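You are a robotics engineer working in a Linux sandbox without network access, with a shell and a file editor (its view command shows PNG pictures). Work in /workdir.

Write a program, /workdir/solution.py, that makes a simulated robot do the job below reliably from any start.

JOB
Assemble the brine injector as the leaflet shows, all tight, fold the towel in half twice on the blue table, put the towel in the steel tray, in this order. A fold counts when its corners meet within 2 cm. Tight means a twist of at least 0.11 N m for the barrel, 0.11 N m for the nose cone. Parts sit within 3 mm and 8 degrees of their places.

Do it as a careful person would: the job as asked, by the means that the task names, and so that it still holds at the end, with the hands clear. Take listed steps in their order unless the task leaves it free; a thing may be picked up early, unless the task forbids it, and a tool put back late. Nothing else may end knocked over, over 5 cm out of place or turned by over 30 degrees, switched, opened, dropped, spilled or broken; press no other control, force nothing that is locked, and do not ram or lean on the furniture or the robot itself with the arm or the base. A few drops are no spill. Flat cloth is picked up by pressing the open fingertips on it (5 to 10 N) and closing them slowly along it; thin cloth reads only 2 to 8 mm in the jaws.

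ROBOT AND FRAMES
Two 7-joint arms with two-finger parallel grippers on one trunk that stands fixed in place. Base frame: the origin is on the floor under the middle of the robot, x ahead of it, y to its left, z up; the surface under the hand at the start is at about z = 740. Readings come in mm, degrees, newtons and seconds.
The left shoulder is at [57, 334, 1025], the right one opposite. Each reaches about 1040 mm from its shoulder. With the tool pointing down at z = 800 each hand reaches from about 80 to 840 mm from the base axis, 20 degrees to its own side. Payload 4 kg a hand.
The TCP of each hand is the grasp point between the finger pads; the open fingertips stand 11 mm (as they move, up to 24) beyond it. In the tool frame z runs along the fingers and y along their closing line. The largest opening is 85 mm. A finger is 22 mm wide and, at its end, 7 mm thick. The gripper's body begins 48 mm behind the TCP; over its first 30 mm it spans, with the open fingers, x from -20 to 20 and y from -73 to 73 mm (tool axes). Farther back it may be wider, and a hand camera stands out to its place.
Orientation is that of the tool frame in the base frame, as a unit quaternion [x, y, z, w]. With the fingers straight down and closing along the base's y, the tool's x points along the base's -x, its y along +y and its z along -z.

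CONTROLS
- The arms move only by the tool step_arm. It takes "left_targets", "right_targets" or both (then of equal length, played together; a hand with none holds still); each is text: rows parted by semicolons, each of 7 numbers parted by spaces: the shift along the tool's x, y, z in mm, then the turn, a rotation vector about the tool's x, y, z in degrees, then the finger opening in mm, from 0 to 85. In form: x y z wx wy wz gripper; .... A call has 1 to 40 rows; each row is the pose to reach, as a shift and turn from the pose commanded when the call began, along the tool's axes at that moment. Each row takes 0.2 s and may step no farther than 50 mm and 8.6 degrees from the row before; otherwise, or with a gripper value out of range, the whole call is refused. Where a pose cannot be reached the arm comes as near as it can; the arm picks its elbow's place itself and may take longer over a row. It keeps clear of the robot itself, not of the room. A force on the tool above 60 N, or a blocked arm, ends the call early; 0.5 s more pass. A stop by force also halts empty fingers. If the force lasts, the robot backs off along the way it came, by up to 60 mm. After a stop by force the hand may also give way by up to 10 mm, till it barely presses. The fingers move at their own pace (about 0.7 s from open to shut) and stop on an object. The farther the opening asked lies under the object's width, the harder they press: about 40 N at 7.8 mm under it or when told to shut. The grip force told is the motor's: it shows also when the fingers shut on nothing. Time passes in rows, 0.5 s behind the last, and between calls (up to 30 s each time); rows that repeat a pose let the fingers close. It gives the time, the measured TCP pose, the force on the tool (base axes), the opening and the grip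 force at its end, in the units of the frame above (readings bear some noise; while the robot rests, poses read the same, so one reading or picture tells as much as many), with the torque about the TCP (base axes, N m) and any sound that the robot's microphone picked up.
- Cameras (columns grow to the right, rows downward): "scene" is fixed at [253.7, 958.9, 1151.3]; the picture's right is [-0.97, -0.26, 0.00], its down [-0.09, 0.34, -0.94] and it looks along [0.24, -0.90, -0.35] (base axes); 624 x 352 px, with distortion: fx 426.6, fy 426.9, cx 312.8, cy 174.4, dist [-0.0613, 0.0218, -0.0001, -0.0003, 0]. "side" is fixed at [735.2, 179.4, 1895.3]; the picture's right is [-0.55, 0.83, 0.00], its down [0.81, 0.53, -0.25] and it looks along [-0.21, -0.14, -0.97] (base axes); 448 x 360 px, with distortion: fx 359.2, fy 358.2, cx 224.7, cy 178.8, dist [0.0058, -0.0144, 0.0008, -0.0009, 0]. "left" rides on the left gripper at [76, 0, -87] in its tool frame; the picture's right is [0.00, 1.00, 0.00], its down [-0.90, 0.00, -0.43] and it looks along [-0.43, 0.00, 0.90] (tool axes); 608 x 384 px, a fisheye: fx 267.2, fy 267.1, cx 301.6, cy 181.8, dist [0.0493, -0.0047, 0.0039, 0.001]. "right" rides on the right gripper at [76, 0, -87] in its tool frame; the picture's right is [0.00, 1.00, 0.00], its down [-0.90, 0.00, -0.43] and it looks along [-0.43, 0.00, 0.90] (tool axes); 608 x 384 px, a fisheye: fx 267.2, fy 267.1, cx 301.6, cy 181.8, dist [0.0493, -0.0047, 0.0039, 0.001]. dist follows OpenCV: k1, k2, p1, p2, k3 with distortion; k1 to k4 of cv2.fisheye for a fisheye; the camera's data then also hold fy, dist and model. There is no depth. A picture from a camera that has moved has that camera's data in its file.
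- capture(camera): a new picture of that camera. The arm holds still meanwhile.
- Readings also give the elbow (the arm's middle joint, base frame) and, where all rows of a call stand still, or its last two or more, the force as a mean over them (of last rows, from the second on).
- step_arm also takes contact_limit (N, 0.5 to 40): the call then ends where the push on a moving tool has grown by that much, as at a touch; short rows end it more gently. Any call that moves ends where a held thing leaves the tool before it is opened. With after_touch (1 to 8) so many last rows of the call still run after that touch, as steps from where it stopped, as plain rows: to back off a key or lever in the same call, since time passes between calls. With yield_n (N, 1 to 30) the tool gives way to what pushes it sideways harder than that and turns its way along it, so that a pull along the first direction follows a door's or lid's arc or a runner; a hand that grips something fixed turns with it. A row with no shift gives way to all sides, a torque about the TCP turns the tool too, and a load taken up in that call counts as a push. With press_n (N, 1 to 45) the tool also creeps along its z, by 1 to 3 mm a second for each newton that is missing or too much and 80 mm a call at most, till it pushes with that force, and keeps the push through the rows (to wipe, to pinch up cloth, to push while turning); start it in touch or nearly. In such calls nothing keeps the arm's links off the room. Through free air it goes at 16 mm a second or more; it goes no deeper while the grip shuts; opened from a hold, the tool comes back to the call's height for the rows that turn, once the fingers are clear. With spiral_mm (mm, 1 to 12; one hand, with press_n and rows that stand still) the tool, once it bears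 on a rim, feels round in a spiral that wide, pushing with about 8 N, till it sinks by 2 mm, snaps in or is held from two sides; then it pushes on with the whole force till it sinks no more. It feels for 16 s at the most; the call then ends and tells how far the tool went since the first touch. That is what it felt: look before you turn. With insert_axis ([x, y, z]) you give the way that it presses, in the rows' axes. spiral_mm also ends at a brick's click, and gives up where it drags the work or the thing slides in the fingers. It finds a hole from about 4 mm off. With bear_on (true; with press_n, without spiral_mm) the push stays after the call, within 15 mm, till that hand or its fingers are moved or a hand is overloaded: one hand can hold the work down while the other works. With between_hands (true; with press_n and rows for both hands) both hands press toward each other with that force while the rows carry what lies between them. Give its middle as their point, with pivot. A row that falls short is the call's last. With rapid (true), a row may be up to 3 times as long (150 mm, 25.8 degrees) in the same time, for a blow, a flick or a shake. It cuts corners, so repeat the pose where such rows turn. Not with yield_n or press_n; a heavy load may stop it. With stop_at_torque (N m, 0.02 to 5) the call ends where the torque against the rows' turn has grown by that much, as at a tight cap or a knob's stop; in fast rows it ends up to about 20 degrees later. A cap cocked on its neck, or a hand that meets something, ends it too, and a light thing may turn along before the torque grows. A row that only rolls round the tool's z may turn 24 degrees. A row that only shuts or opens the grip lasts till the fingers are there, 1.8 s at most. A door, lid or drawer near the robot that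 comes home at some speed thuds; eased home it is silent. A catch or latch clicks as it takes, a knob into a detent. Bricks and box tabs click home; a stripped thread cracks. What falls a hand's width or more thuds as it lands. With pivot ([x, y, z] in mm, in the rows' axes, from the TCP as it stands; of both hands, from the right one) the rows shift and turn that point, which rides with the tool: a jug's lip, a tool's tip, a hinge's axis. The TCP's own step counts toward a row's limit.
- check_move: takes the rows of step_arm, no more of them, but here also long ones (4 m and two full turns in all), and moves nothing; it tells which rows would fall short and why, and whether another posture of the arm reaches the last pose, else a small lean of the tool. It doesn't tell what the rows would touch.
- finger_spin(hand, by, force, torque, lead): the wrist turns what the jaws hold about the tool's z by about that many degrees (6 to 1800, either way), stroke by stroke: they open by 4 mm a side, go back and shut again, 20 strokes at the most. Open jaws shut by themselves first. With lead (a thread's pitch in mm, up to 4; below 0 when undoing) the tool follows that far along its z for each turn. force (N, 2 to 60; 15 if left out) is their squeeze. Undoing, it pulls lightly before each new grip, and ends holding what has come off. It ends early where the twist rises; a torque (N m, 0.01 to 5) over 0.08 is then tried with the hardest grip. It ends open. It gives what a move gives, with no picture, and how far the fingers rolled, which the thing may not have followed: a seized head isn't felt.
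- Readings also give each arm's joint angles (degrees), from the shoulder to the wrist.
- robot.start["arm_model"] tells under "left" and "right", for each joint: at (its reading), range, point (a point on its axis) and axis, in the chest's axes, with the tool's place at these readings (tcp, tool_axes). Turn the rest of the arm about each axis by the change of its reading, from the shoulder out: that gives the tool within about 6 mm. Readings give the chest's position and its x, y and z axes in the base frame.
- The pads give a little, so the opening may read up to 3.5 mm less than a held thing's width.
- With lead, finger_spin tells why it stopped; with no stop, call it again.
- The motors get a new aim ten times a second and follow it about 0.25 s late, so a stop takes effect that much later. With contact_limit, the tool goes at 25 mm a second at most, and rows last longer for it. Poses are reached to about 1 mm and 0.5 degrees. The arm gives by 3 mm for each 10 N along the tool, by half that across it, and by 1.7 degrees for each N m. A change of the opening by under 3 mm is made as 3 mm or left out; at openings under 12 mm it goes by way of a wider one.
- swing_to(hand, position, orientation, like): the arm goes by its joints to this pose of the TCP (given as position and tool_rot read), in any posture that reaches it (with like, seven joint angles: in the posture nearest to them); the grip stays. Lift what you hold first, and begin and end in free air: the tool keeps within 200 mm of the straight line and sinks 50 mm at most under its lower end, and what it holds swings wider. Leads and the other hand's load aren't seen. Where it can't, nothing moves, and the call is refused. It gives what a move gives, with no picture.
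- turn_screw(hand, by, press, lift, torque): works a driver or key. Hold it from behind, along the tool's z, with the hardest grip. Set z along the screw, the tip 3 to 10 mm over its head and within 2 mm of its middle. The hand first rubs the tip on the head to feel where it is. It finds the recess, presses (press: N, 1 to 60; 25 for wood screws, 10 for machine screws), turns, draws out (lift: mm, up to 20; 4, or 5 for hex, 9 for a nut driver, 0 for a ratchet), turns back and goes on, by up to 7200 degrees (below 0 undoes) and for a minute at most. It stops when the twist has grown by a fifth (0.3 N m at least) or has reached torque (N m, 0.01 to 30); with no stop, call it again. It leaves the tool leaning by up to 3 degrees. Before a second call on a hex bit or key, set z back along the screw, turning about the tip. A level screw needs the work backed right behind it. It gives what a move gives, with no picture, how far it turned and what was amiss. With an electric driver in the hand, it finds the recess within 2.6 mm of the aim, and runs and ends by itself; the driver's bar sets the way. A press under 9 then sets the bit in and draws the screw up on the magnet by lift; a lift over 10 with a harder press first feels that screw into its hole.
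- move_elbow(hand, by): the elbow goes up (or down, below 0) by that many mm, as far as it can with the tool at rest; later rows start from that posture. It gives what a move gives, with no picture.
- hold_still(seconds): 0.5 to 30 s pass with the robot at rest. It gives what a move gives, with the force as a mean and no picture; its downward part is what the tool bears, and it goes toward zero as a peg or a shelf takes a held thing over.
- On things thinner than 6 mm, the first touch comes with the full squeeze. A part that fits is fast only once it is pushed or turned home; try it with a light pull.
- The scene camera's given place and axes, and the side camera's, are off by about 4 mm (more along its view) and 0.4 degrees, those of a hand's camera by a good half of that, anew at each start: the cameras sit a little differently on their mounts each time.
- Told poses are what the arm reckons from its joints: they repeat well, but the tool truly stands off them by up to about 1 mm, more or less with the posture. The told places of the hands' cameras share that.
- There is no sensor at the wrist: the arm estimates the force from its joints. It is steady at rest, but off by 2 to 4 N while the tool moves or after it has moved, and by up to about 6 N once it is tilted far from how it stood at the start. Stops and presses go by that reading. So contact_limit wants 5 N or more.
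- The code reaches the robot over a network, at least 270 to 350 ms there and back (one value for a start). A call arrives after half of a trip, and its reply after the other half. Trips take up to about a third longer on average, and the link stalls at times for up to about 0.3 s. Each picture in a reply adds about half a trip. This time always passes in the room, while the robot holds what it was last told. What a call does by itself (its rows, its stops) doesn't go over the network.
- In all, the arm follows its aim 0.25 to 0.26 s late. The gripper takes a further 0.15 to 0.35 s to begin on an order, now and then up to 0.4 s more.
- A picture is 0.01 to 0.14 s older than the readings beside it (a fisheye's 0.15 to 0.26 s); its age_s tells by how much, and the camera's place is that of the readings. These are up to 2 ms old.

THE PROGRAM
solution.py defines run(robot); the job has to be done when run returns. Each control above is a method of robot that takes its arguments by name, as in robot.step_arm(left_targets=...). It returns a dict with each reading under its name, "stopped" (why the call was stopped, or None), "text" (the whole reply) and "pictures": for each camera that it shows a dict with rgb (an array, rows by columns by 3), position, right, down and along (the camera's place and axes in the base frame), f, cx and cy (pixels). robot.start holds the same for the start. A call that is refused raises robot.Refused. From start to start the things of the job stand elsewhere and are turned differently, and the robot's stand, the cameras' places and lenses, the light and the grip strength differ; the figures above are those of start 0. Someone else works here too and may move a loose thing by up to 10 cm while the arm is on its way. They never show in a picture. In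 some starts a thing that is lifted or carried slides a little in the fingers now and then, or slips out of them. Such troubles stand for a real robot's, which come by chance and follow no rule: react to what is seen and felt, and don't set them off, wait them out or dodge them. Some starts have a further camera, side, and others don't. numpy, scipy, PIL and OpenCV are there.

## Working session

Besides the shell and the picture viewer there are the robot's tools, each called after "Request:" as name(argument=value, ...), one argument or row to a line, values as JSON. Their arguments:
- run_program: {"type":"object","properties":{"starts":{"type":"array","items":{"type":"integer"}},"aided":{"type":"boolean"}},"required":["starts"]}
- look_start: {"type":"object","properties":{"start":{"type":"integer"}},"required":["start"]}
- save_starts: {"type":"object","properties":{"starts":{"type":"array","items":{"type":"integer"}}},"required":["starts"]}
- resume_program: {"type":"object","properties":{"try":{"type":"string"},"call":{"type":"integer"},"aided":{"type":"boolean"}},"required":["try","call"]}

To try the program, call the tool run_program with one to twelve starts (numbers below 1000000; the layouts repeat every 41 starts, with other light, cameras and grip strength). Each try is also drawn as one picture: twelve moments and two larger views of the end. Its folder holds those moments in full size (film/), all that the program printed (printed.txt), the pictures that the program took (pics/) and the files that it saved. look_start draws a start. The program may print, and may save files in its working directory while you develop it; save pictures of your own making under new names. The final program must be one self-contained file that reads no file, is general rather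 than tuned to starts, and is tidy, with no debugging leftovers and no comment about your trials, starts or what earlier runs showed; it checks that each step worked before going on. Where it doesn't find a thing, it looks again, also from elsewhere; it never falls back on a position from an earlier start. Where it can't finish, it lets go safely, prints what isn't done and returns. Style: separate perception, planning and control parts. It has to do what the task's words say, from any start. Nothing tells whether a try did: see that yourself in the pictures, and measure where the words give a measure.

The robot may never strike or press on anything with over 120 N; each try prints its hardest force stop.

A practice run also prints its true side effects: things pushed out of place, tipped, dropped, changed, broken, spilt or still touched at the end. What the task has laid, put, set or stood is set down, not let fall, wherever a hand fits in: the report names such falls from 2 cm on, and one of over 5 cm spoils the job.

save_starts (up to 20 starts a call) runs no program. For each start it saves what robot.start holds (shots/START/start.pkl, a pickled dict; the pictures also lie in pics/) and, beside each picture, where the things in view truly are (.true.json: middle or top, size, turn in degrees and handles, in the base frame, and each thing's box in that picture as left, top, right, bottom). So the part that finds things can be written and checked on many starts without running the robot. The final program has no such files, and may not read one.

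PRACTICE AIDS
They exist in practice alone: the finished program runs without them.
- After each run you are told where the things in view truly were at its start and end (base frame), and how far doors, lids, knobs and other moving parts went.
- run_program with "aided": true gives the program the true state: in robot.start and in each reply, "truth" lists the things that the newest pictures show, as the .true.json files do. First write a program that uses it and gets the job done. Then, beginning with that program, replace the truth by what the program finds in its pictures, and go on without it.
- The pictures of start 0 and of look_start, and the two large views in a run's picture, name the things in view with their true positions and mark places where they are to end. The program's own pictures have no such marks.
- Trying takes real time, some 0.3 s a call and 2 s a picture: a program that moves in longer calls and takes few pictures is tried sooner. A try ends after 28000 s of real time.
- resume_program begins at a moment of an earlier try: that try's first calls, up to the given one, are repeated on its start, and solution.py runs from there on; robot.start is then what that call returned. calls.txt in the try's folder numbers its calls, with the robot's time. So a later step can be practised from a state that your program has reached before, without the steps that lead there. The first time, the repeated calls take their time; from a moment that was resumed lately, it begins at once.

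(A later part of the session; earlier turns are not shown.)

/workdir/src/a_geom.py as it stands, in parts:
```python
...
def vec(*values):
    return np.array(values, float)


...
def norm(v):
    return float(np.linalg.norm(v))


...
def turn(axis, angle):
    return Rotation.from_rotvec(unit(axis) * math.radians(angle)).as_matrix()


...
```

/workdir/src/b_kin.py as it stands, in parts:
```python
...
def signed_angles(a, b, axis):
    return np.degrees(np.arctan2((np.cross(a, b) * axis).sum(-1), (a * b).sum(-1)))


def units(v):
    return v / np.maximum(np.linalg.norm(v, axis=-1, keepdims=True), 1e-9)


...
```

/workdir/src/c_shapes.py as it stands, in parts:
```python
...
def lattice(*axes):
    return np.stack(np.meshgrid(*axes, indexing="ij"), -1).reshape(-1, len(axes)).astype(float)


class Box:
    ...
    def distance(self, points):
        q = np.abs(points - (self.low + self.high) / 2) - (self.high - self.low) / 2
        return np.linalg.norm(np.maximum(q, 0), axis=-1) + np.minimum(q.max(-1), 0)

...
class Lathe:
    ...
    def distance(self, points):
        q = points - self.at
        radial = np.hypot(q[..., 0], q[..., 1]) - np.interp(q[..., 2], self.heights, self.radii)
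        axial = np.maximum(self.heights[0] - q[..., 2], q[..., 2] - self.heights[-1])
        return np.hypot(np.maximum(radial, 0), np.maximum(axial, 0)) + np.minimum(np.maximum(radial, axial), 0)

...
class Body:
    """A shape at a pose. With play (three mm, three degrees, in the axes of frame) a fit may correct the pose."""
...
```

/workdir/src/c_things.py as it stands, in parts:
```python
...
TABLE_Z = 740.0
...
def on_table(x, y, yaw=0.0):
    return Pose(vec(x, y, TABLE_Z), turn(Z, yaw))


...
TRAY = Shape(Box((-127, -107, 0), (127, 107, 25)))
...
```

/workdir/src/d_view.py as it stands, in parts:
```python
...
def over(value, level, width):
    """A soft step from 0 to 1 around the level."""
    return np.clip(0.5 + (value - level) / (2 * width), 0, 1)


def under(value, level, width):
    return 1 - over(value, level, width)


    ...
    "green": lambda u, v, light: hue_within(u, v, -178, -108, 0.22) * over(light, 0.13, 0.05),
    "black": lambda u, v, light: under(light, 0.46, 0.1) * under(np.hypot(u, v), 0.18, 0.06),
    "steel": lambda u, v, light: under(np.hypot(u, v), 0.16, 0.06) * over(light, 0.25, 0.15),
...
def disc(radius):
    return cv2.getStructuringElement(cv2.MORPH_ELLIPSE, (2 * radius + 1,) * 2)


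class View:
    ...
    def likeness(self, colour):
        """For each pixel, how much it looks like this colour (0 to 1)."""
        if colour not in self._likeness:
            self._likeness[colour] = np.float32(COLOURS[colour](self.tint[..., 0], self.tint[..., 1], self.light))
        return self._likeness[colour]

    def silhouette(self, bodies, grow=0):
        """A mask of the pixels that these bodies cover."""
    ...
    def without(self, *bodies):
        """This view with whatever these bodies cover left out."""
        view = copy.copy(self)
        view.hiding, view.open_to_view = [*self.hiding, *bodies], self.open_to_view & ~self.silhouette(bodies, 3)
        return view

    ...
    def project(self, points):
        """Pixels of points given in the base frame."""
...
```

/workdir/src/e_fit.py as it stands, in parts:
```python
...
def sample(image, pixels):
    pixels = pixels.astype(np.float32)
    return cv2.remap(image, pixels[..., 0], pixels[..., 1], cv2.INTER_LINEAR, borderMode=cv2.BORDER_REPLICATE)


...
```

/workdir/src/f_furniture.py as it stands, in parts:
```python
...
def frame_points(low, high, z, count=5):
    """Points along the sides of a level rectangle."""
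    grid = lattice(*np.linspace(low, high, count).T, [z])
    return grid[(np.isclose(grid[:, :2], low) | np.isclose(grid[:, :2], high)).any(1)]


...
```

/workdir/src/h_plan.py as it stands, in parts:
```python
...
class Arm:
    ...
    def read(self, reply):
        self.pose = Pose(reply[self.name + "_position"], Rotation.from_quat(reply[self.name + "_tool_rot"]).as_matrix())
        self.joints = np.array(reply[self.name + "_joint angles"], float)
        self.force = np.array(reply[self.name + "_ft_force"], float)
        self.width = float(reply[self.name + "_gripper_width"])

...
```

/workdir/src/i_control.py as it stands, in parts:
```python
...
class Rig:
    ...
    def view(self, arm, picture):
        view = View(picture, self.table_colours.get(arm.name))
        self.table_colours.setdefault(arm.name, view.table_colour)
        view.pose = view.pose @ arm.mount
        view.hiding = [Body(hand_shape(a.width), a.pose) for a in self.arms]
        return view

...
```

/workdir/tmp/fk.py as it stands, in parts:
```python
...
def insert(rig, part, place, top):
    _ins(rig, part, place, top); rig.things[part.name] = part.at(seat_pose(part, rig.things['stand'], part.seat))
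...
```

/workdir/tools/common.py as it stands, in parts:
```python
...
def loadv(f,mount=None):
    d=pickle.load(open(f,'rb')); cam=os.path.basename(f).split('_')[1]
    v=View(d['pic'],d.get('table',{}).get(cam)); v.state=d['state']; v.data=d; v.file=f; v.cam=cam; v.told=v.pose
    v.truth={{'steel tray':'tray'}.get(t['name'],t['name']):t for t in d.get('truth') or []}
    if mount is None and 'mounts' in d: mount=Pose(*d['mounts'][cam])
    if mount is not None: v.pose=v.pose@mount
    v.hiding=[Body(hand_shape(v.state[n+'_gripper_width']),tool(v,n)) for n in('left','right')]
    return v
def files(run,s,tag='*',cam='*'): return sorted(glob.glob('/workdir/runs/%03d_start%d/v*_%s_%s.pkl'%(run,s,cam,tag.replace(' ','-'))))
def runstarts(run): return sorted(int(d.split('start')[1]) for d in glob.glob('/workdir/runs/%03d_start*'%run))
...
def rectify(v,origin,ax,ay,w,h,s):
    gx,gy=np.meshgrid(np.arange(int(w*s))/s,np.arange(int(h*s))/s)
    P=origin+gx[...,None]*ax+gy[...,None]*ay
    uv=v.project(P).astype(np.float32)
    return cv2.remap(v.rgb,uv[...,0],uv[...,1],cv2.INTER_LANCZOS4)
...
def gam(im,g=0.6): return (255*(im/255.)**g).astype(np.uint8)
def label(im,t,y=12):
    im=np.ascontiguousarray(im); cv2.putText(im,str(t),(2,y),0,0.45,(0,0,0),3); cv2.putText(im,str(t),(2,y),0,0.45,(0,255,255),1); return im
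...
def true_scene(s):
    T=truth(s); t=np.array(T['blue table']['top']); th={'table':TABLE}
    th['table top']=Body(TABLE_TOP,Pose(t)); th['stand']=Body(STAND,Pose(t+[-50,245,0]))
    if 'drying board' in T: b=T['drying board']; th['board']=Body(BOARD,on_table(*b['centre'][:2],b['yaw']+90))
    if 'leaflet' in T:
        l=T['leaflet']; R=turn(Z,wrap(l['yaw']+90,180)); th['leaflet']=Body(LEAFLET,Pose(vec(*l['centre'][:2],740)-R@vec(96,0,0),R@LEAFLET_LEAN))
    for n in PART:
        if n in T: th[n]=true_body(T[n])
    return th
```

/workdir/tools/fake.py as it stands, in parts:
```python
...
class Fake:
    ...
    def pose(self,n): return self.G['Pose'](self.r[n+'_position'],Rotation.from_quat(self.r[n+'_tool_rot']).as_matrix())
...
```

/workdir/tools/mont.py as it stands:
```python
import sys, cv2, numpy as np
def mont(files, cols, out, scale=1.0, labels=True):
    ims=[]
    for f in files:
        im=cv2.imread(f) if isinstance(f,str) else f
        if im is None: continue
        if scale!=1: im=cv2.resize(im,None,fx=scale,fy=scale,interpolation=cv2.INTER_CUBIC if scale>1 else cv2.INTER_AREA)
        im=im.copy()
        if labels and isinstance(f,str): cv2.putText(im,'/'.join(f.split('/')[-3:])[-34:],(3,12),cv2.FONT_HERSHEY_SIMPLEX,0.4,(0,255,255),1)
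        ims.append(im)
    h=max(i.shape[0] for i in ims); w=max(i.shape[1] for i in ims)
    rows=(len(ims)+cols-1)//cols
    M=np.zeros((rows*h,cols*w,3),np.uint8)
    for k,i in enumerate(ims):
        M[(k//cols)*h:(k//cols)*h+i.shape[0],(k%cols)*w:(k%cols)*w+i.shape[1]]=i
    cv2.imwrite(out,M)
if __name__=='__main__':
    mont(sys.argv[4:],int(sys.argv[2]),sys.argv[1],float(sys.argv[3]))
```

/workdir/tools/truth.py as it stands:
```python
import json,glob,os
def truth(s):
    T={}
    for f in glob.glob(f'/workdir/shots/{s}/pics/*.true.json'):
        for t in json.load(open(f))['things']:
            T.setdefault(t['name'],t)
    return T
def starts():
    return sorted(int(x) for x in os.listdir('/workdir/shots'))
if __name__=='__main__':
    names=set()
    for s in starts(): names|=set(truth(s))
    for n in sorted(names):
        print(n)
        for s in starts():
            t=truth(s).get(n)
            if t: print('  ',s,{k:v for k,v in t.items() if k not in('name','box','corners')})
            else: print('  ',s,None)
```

```bash
cd /workdir; python - <<'E'
import re
s=open('src/d_view.py').read()
s=s.replace('''    "black": lambda''','''    "stripe": lambda u, v, light: over(u, 0.28, 0.17),
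    "cloth": lambda u, v, light: over(u - v, -0.16, 0.12),
    "black": lambda''')
open('src/d_view.py','w').write(s)
E
cat > src/g_towel.py <<'E'


# ---------------------------------------------------------------------------
# Perception: the towel
# ---------------------------------------------------------------------------

TOWEL_SIDE, TOWEL_CELL = 300.0, 37.5


@dataclasses.dataclass(eq=False)
class Corner:
    """A corner of the towel. Its two hems leave it along sides[0] and sides[1], anticlockwise and clockwise."""

    point: np.ndarray
    sides: np.ndarray
    index: int
    score: float


class Outline:
    """The towel's outline in one view, laid on the table's plane and run through anticlockwise."""

    STEP = 1.5

    def __init__(self, view, things, centre, reach=330.0):
        self.view, self.level = view, TABLE_Z + 2
        self.points, self.corners, self.area = np.zeros((0, 3)), [], 0.0
        grid = np.stack(np.meshgrid(*[np.arange(-reach, reach, self.STEP)] * 2, [0], indexing="ij"), -1)[:, :, 0]
        grid += vec(*centre[:2], self.level)
        others = [body for name, body in things.items() if name not in ("table", "table top", "towel")]
        self.open = np.float32(view.without(*others).open_to_view & ~view.silhouette(others, 1))
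        self.top = things["table top"]
        cloth = cv2.GaussianBlur(self.value("cloth", grid), (0, 0), 1.0) > 0.5
        cloth = cv2.morphologyEx(np.uint8(cloth & self.in_view(grid)), cv2.MORPH_OPEN, disc(2))
        count, labels = cv2.connectedComponents(cloth)
        stripes, white = self.value("stripe", grid), self.value("white", grid)
        striped = ndimage.sum(np.minimum(*(cv2.blur(layer, (17, 17)) for layer in (stripes, white))), labels, range(count))
        if count < 2 or striped[1:].max() < 150:
            return
        contour = max(cv2.findContours(np.uint8(labels == 1 + striped[1:].argmax()), cv2.RETR_EXTERNAL, cv2.CHAIN_APPROX_NONE)[0], key=len)
        self.area = cv2.contourArea(contour) * self.STEP ** 2
        self.trace(grid[contour[:, 0, 1], contour[:, 0, 0]])
        self.find_hems()
        self.find_corners()

    def value(self, colour, points):
        return sample(self.view.likeness(colour), self.view.project(points))

    def in_view(self, points):
        return (sample(self.open, self.view.project(points)) > 0.9) & (self.top.distance(points) < 4)

    def trace(self, ring):
        """Lay evenly spaced points on the edge of the cloth."""
        ring = ring[::-1] if np.cross(ring, np.roll(ring, -1, 0))[:, 2].sum() < 0 else ring
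        for settle in (True, False):
            ring = ndimage.gaussian_filter1d(ring, 1.5, axis=0, mode="wrap")
            run = np.append(0, np.cumsum(np.linalg.norm(np.roll(ring, -1, 0) - ring, axis=1)))
            ring = np.stack([np.interp(np.arange(0, run[-1], self.STEP), run, np.append(k, k[0])) for k in ring.T], 1)
            self.normals = np.cross(units(ndimage.gaussian_filter1d(ring, 3, axis=0, order=1, mode="wrap")), Z)
            if settle:
                inside = self.value("cloth", ring[:, None] + self.normals[:, None] * np.linspace(-3.5, 3.5, 15)[:, None])
                ring = ring + self.normals * (7.5 * inside.mean(1) - 3.75)[:, None]
        self.points = ring
        self.free = self.in_view(ring[:, None] + 7 * self.normals[:, None])[:, 0]

    def find_hems(self):
        """Along a hem a stripe runs half a cell inside the edge."""
        depths = np.arange(2, 36.0)
        band = self.value("stripe", self.points[:, None] - self.normals[:, None] * depths[:, None])
        band = ndimage.uniform_filter(band, (int(24 / self.STEP), 3), mode=("wrap", "nearest"))
        contrast = band[:, 11:22] - np.maximum(band[:, 2:13], band[:, 20:31])
        self.hem = (contrast.max(1) > 0.3) & self.free

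    def stretch(self, index, way, start, end):
        """Indices of the outline's points from start to end millimetres along it."""
        return (index + way * np.arange(int(start / self.STEP), int(end / self.STEP) + 1)) % len(self.points)

    def side(self, indices):
        """A point on the line through these points, and its direction."""
        points = self.points[indices]
        direction = np.linalg.svd(points - points.mean(0))[2][0]
        return points.mean(0), direction * np.sign(direction @ (points[-1] - points[0]))

    def find_corners(self):
        near, far = int(6 / self.STEP), int(30 / self.STEP)
        ahead, behind = (np.roll(self.points, -k * far, 0) - np.roll(self.points, -k * near, 0) for k in (1, -1))
        bend = ndimage.gaussian_filter1d(signed_angles(-behind, ahead, Z), 2, mode="wrap")
        for index in np.flatnonzero((bend == ndimage.maximum_filter1d(bend, far, mode="wrap")) & (bend > 50) & (bend < 135)):
            arms = [self.stretch(index, way, 6, 33) for way in (1, -1)]
            (p, a), (q, b) = (self.side(arm) for arm in arms)
            if self.free[np.concatenate(arms)].mean() > 0.75 and np.cross(a, b)[2] > 0.6:
                point = p + a * np.cross(q - p, b)[2] / np.cross(a, b)[2]
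                self.corners.append(Corner(point, np.array([a, b]), index, self.corner_score(point, a, b)))
        self.corners = sorted((c for c in self.corners if c.score > 0.55), key=lambda corner: -corner.score)

    def corner_score(self, point, a, b):
        """How well the stripes near a bend of the outline match those at a corner of the towel."""
        cells = lattice(*[np.arange(3, 40, 1.5)] * 2)
        pattern = under(np.abs(cells - TOWEL_CELL / 2).min(1), 4.2, 2)
        scales = lattice(*[(0.8, 0.9, 1.0, 1.1)] * 2)
        seen = self.value("stripe", point + (scales[:, None] * cells) @ np.array([a, b]))
        return float(max(np.corrcoef(pattern, row + 1e-3 * cells[:, 0] / 40)[0, 1] for row in seen))

    def hem_from(self, corner, way):
        """Indices of the hem that runs on from a corner (way: 1 or -1), and the corner at its other end, if in view."""
        indices = self.stretch(corner.index, way, 0, TOWEL_SIDE + 25)
        turning = np.abs(signed_angles(self.normals[indices], self.normals[(indices - way * int(24 / self.STEP)) % len(self.points)], Z))
        good = self.hem[indices] & (turning < 50)
        good[:int(33 / self.STEP)] = True
        gaps_ = np.flatnonzero(ndimage.maximum_filter1d(good, int(14 / self.STEP)) == 0)
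        end = gaps_[0] if len(gaps_) else len(indices)
        for other in self.corners:
            place = np.flatnonzero(indices == other.index)
            if len(place) and TOWEL_SIDE - 45 < place[0] * self.STEP < end * self.STEP + 30:
                return indices[:place[0] + 1], other
        return indices[:np.flatnonzero(good[:end])[-1] + 1], None
E
cat >> tools/common.py <<'E'
def show_outline(o,c,half=200,size=390,truth=None):
    s=size/(2*half); im=np.ascontiguousarray(gam(rectify(o.view,vec(c[0]+half,c[1]+half,742),-Y,-X,2*half,2*half,s),0.8)[:size,:size,::-1])
    q=lambda p:(int((c[1]+half-p[1])*s),int((c[0]+half-p[0])*s))
    for i in range(0,len(o.points),2): cv2.circle(im,q(o.points[i]),1,(0,255,0) if o.hem[i] else (255,0,0) if o.free[i] else (0,0,0),-1)
    for k in o.corners:
        cv2.circle(im,q(k.point),5,(0,255,255),1); L=[]
        for way in(1,-1):
            idx,oth=o.hem_from(k,way); cv2.circle(im,q(o.points[idx[-1]]),4,(255,0,255),-1); L.append('%d%s'%(len(idx)*o.STEP,'*' if oth else ''))
        cv2.putText(im,'%.2f %s'%(k.score,','.join(L)),(min(max(q(k.point)[0]-30,0),size-110),q(k.point)[1]+16),0,0.42,(0,255,255))
    for k in truth or []: cv2.drawMarker(im,q(k),(0,0,0),0,8); cv2.putText(im,'%d'%(k[2]-740),(q(k)[0]+4,q(k)[1]-3),0,0.4,(0,0,0))
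    return im
def sheet(ims,cols,f='tmp/a.png'):
    ims=list(ims); ims+=[np.zeros_like(ims[0])]*(-len(ims)%cols); cv2.imwrite('/workdir/'+f,np.vstack([np.hstack(ims[i:i+cols]) for i in range(0,len(ims),cols)]))
E
cat > tmp/t10.py <<'E'
import sys; sys.path.insert(0,'tools')
from common import *
ims=[]
for s in runstarts(5):
    T=truth(s); c=np.array(T['towel']['centre'],float); th=true_scene(s)
    v=loadv(files(5,s,'over','right')[0]); t0=time.time(); o=Outline(v,th,c); print(s,'%.2f'%(time.time()-t0),o.area/9e4)
    ims.append(label(show_outline(o,c,170,truth=T['towel']['own_corners']),s))
sheet(ims,4)
E
python tmp/t10.py
```

```text
0 0.11 0.909325
2 0.09 0.2346125
3 0.10 0.2787625
4 0.10 0.1376125
5 0.09 0.2964875
7 0.09 0.223125
9 0.09 0.3080625
10 0.09 0.3133625
12 0.09 0.192775
14 0.09 0.23895
16 0.10 0.3310375
19 0.10 0.1910375
```

View /workdir/tmp/a.png

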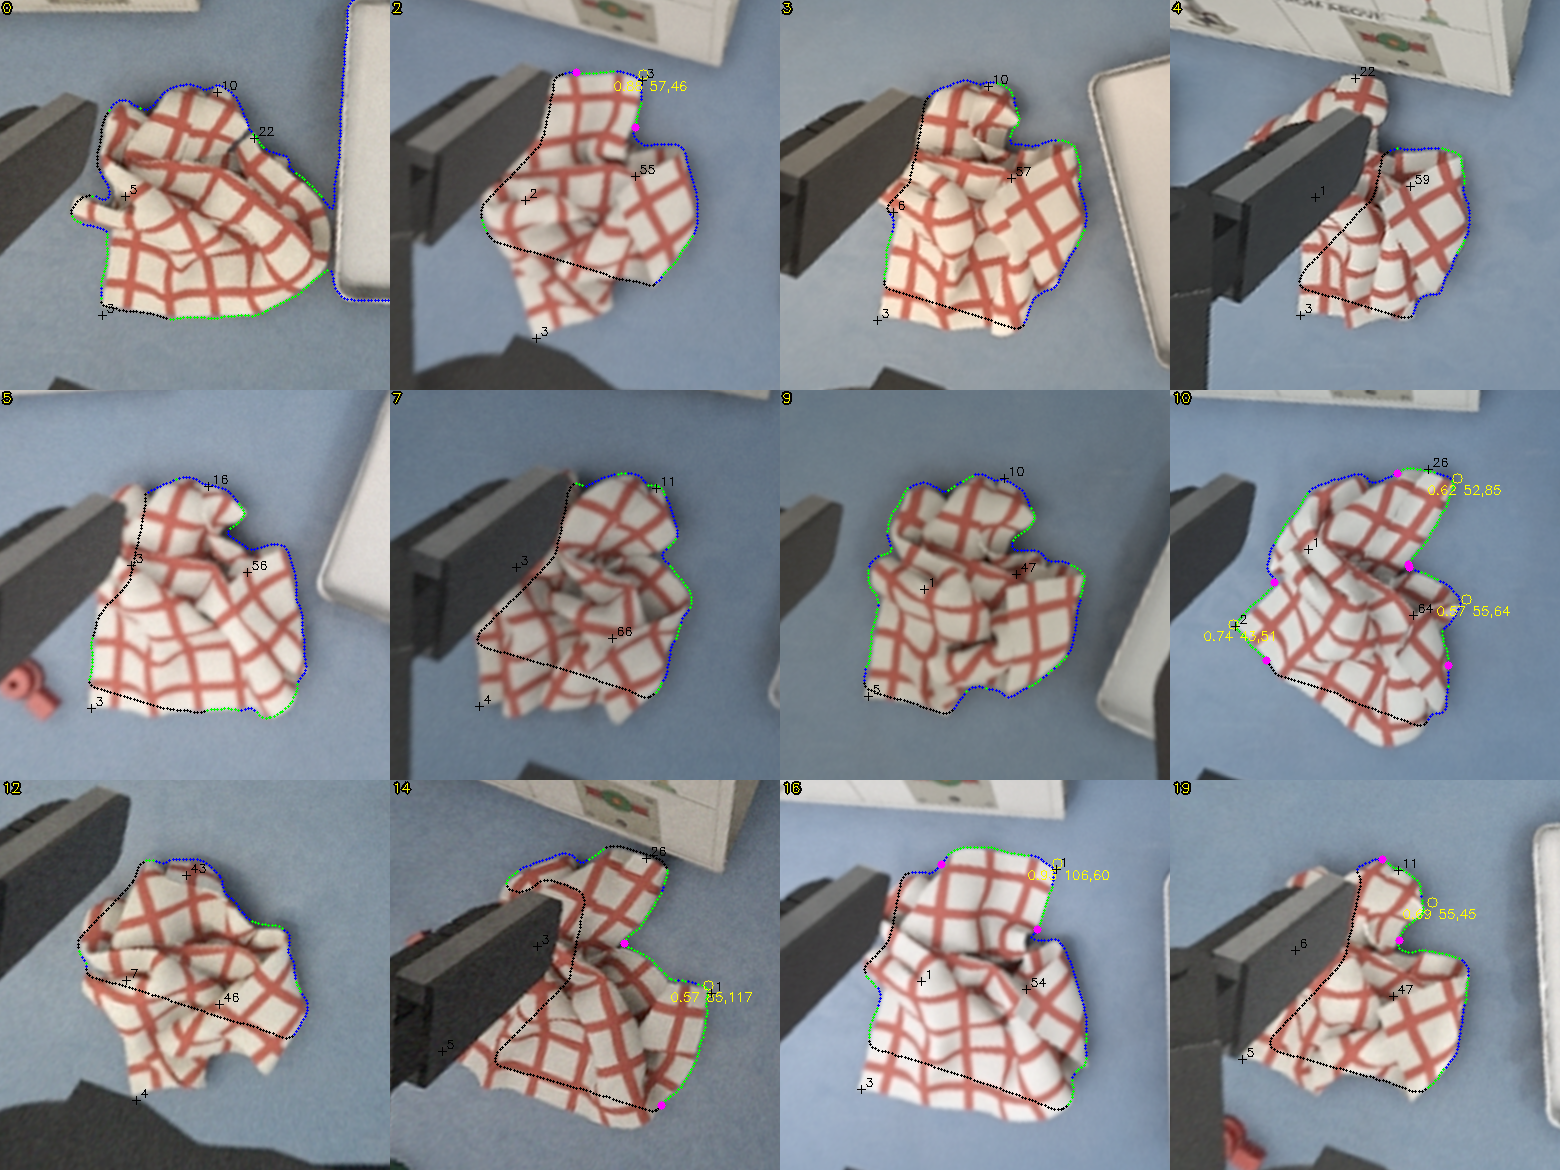

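```bash
cd /workdir; python - <<'E'
import sys; sys.path.insert(0,'tools')
from common import *
print(truth(0)['steel tray'] if 'steel tray' in truth(0) else truth(0)['tray'])
import re
s=open('tools/common.py').read()
s=s.replace("    if 'leaflet' in T:\n","    if 'tray' in T: b=T['tray']; th['tray']=Body(TRAY,on_table(*b['centre'][:2],b['yaw']+90))\n    if 'leaflet' in T:\n")
open('tools/common.py','w').write(s)
E
python - <<'E'
import sys; sys.path.insert(0,'/workdir/tools')
from common import *
ims=[]
for s in range(20):
    th=true_scene(s); t=th['table top'].pose.p
    rim=frame_points(vec(-150,-150),vec(150,150),5,13)
    C=lattice(np.arange(-220,-100,5),np.arange(-80,120,5),[0])+t
    best=[]
    for yaw in range(-40,46,10):
        P=C[:,None]+rim@turn(Z,yaw).T
        d=np.min([th[n].distance(P) for n in('stand','tray','leaflet','board') if n in th]+[P[...,0]-t[0]+350+10],0).min(1)
        best.append((d.max(),yaw,C[d.argmax()]-t))
    b=max(best,key=lambda b:b[0]); b0=best[4]
    print(s,'table',t[:2],'yaw0: %.0f'%b0[0],b0[2][:2],' best %.0f yaw %d'%b[:2],b[2][:2], [n for n in ('tray','leaflet','board') if n not in th])
    im=np.full((300,400,3),255,np.uint8); q=lambda P:np.int32(np.stack([200-(P[:,1]-t[1])*0.32,150-(P[:,0]-t[0])*0.32],1))
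    for n,bd in th.items():
        if n!='table': cv2.polylines(im,[cv2.convexHull(q(bd.pose@bd.shape.vertices))],True,(0,0,0))
    cv2.polylines(im,[cv2.convexHull(q(t+b[2]+rim@turn(Z,b[1]).T))],True,(0,0,255)); ims.append(label(im[30:270],s))
sheet(ims,4)
E
```

```text
{'name': 'tray', 'top': [592.0, -392.0, 744.0], 'size': [209.0, 249.0], 'yaw': -92.0}Traceback (most recent call last):
  File "<stdin>", line 5, in <module>
  File "/workdir/tools/common.py", line 94, in true_scene
    if 'tray' in T: b=T['tray']; th['tray']=Body(TRAY,on_table(*b['centre'][:2],b['yaw']+90))
                                                                ~^^^^^^^^^^
KeyError: 'centre'
```

View /workdir/tmp/a.png

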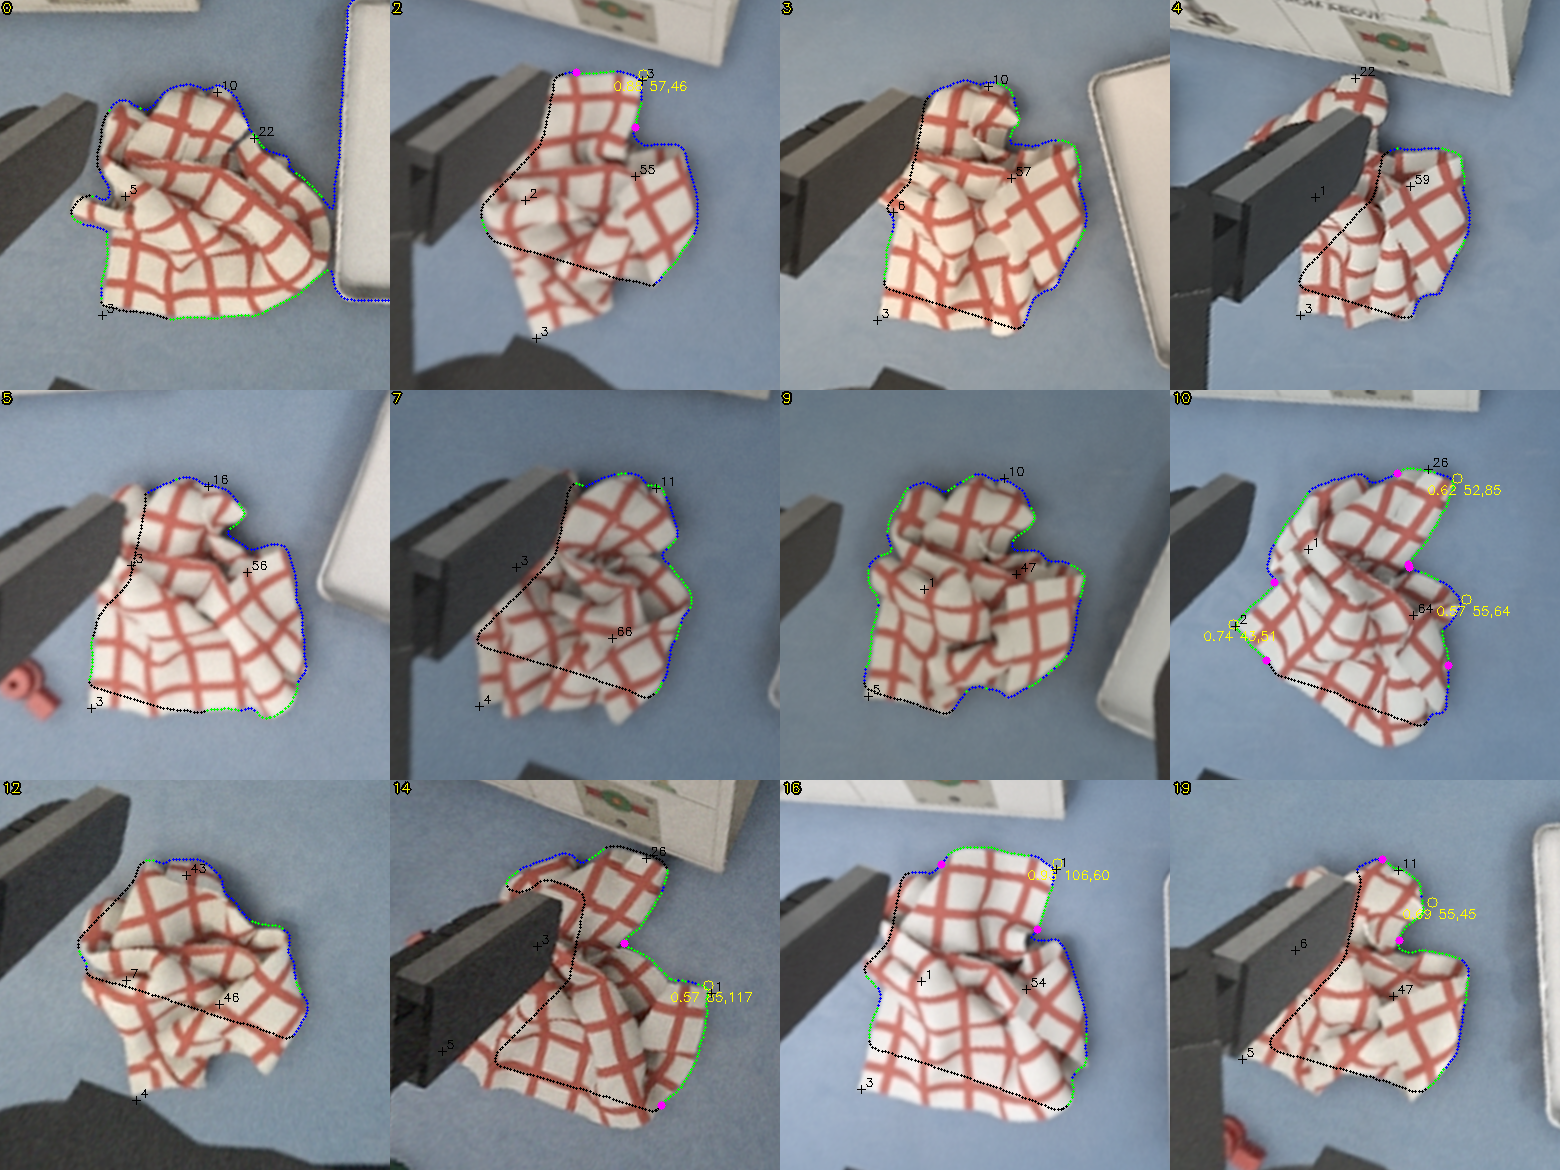

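```bash
cd /workdir; rm -f tmp/a.png; sed -i "s/th\['tray'\]=Body(TRAY,on_table(\*b\['centre'\]\[:2\],b\['yaw'\]+90))/th['tray']=Body(TRAY,on_table(*b['top'][:2],b['yaw']))/" tools/common.py
python - <<'E'
import sys; sys.path.insert(0,'/workdir/tools')
from common import *
ims=[]
for s in range(20):
    th=true_scene(s); t=th['table top'].pose.p
    rim=frame_points(vec(-150,-150),vec(150,150),5,13)
    C=lattice(np.arange(-220,-100,5),np.arange(-80,120,5),[0])+t
    best=[]
    for yaw in range(-40,46,10):
        P=C[:,None]+rim@turn(Z,yaw).T
        d=np.min([th[n].distance(P) for n in('stand','tray','leaflet','board') if n in th]+[P[...,0]-t[0]+350+10],0).min(1)
        best.append((d.max(),yaw,C[d.argmax()]-t))
    b=max(best,key=lambda b:b[0]); b0=best[4]
    im=np.full((300,400,3),255,np.uint8); q=lambda P:np.int32(np.stack([200-(P[:,1]-t[1])*0.32,150-(P[:,0]-t[0])*0.32],1))
    for n,bd in th.items():
        if n!='table': cv2.polylines(im,[cv2.convexHull(q(bd.pose@bd.shape.vertices))],True,(0,0,0))
    cv2.polylines(im,[cv2.convexHull(q(t+b0[2]+rim))],True,(0,0,255)); ims.append(label(im[40:270],'%d: %d,%d gap %.0f (%.0f at %d)'%(s,*t[:2],b0[0],*b[:2])))
sheet(ims,4)
E
```

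```text
(no output)
```

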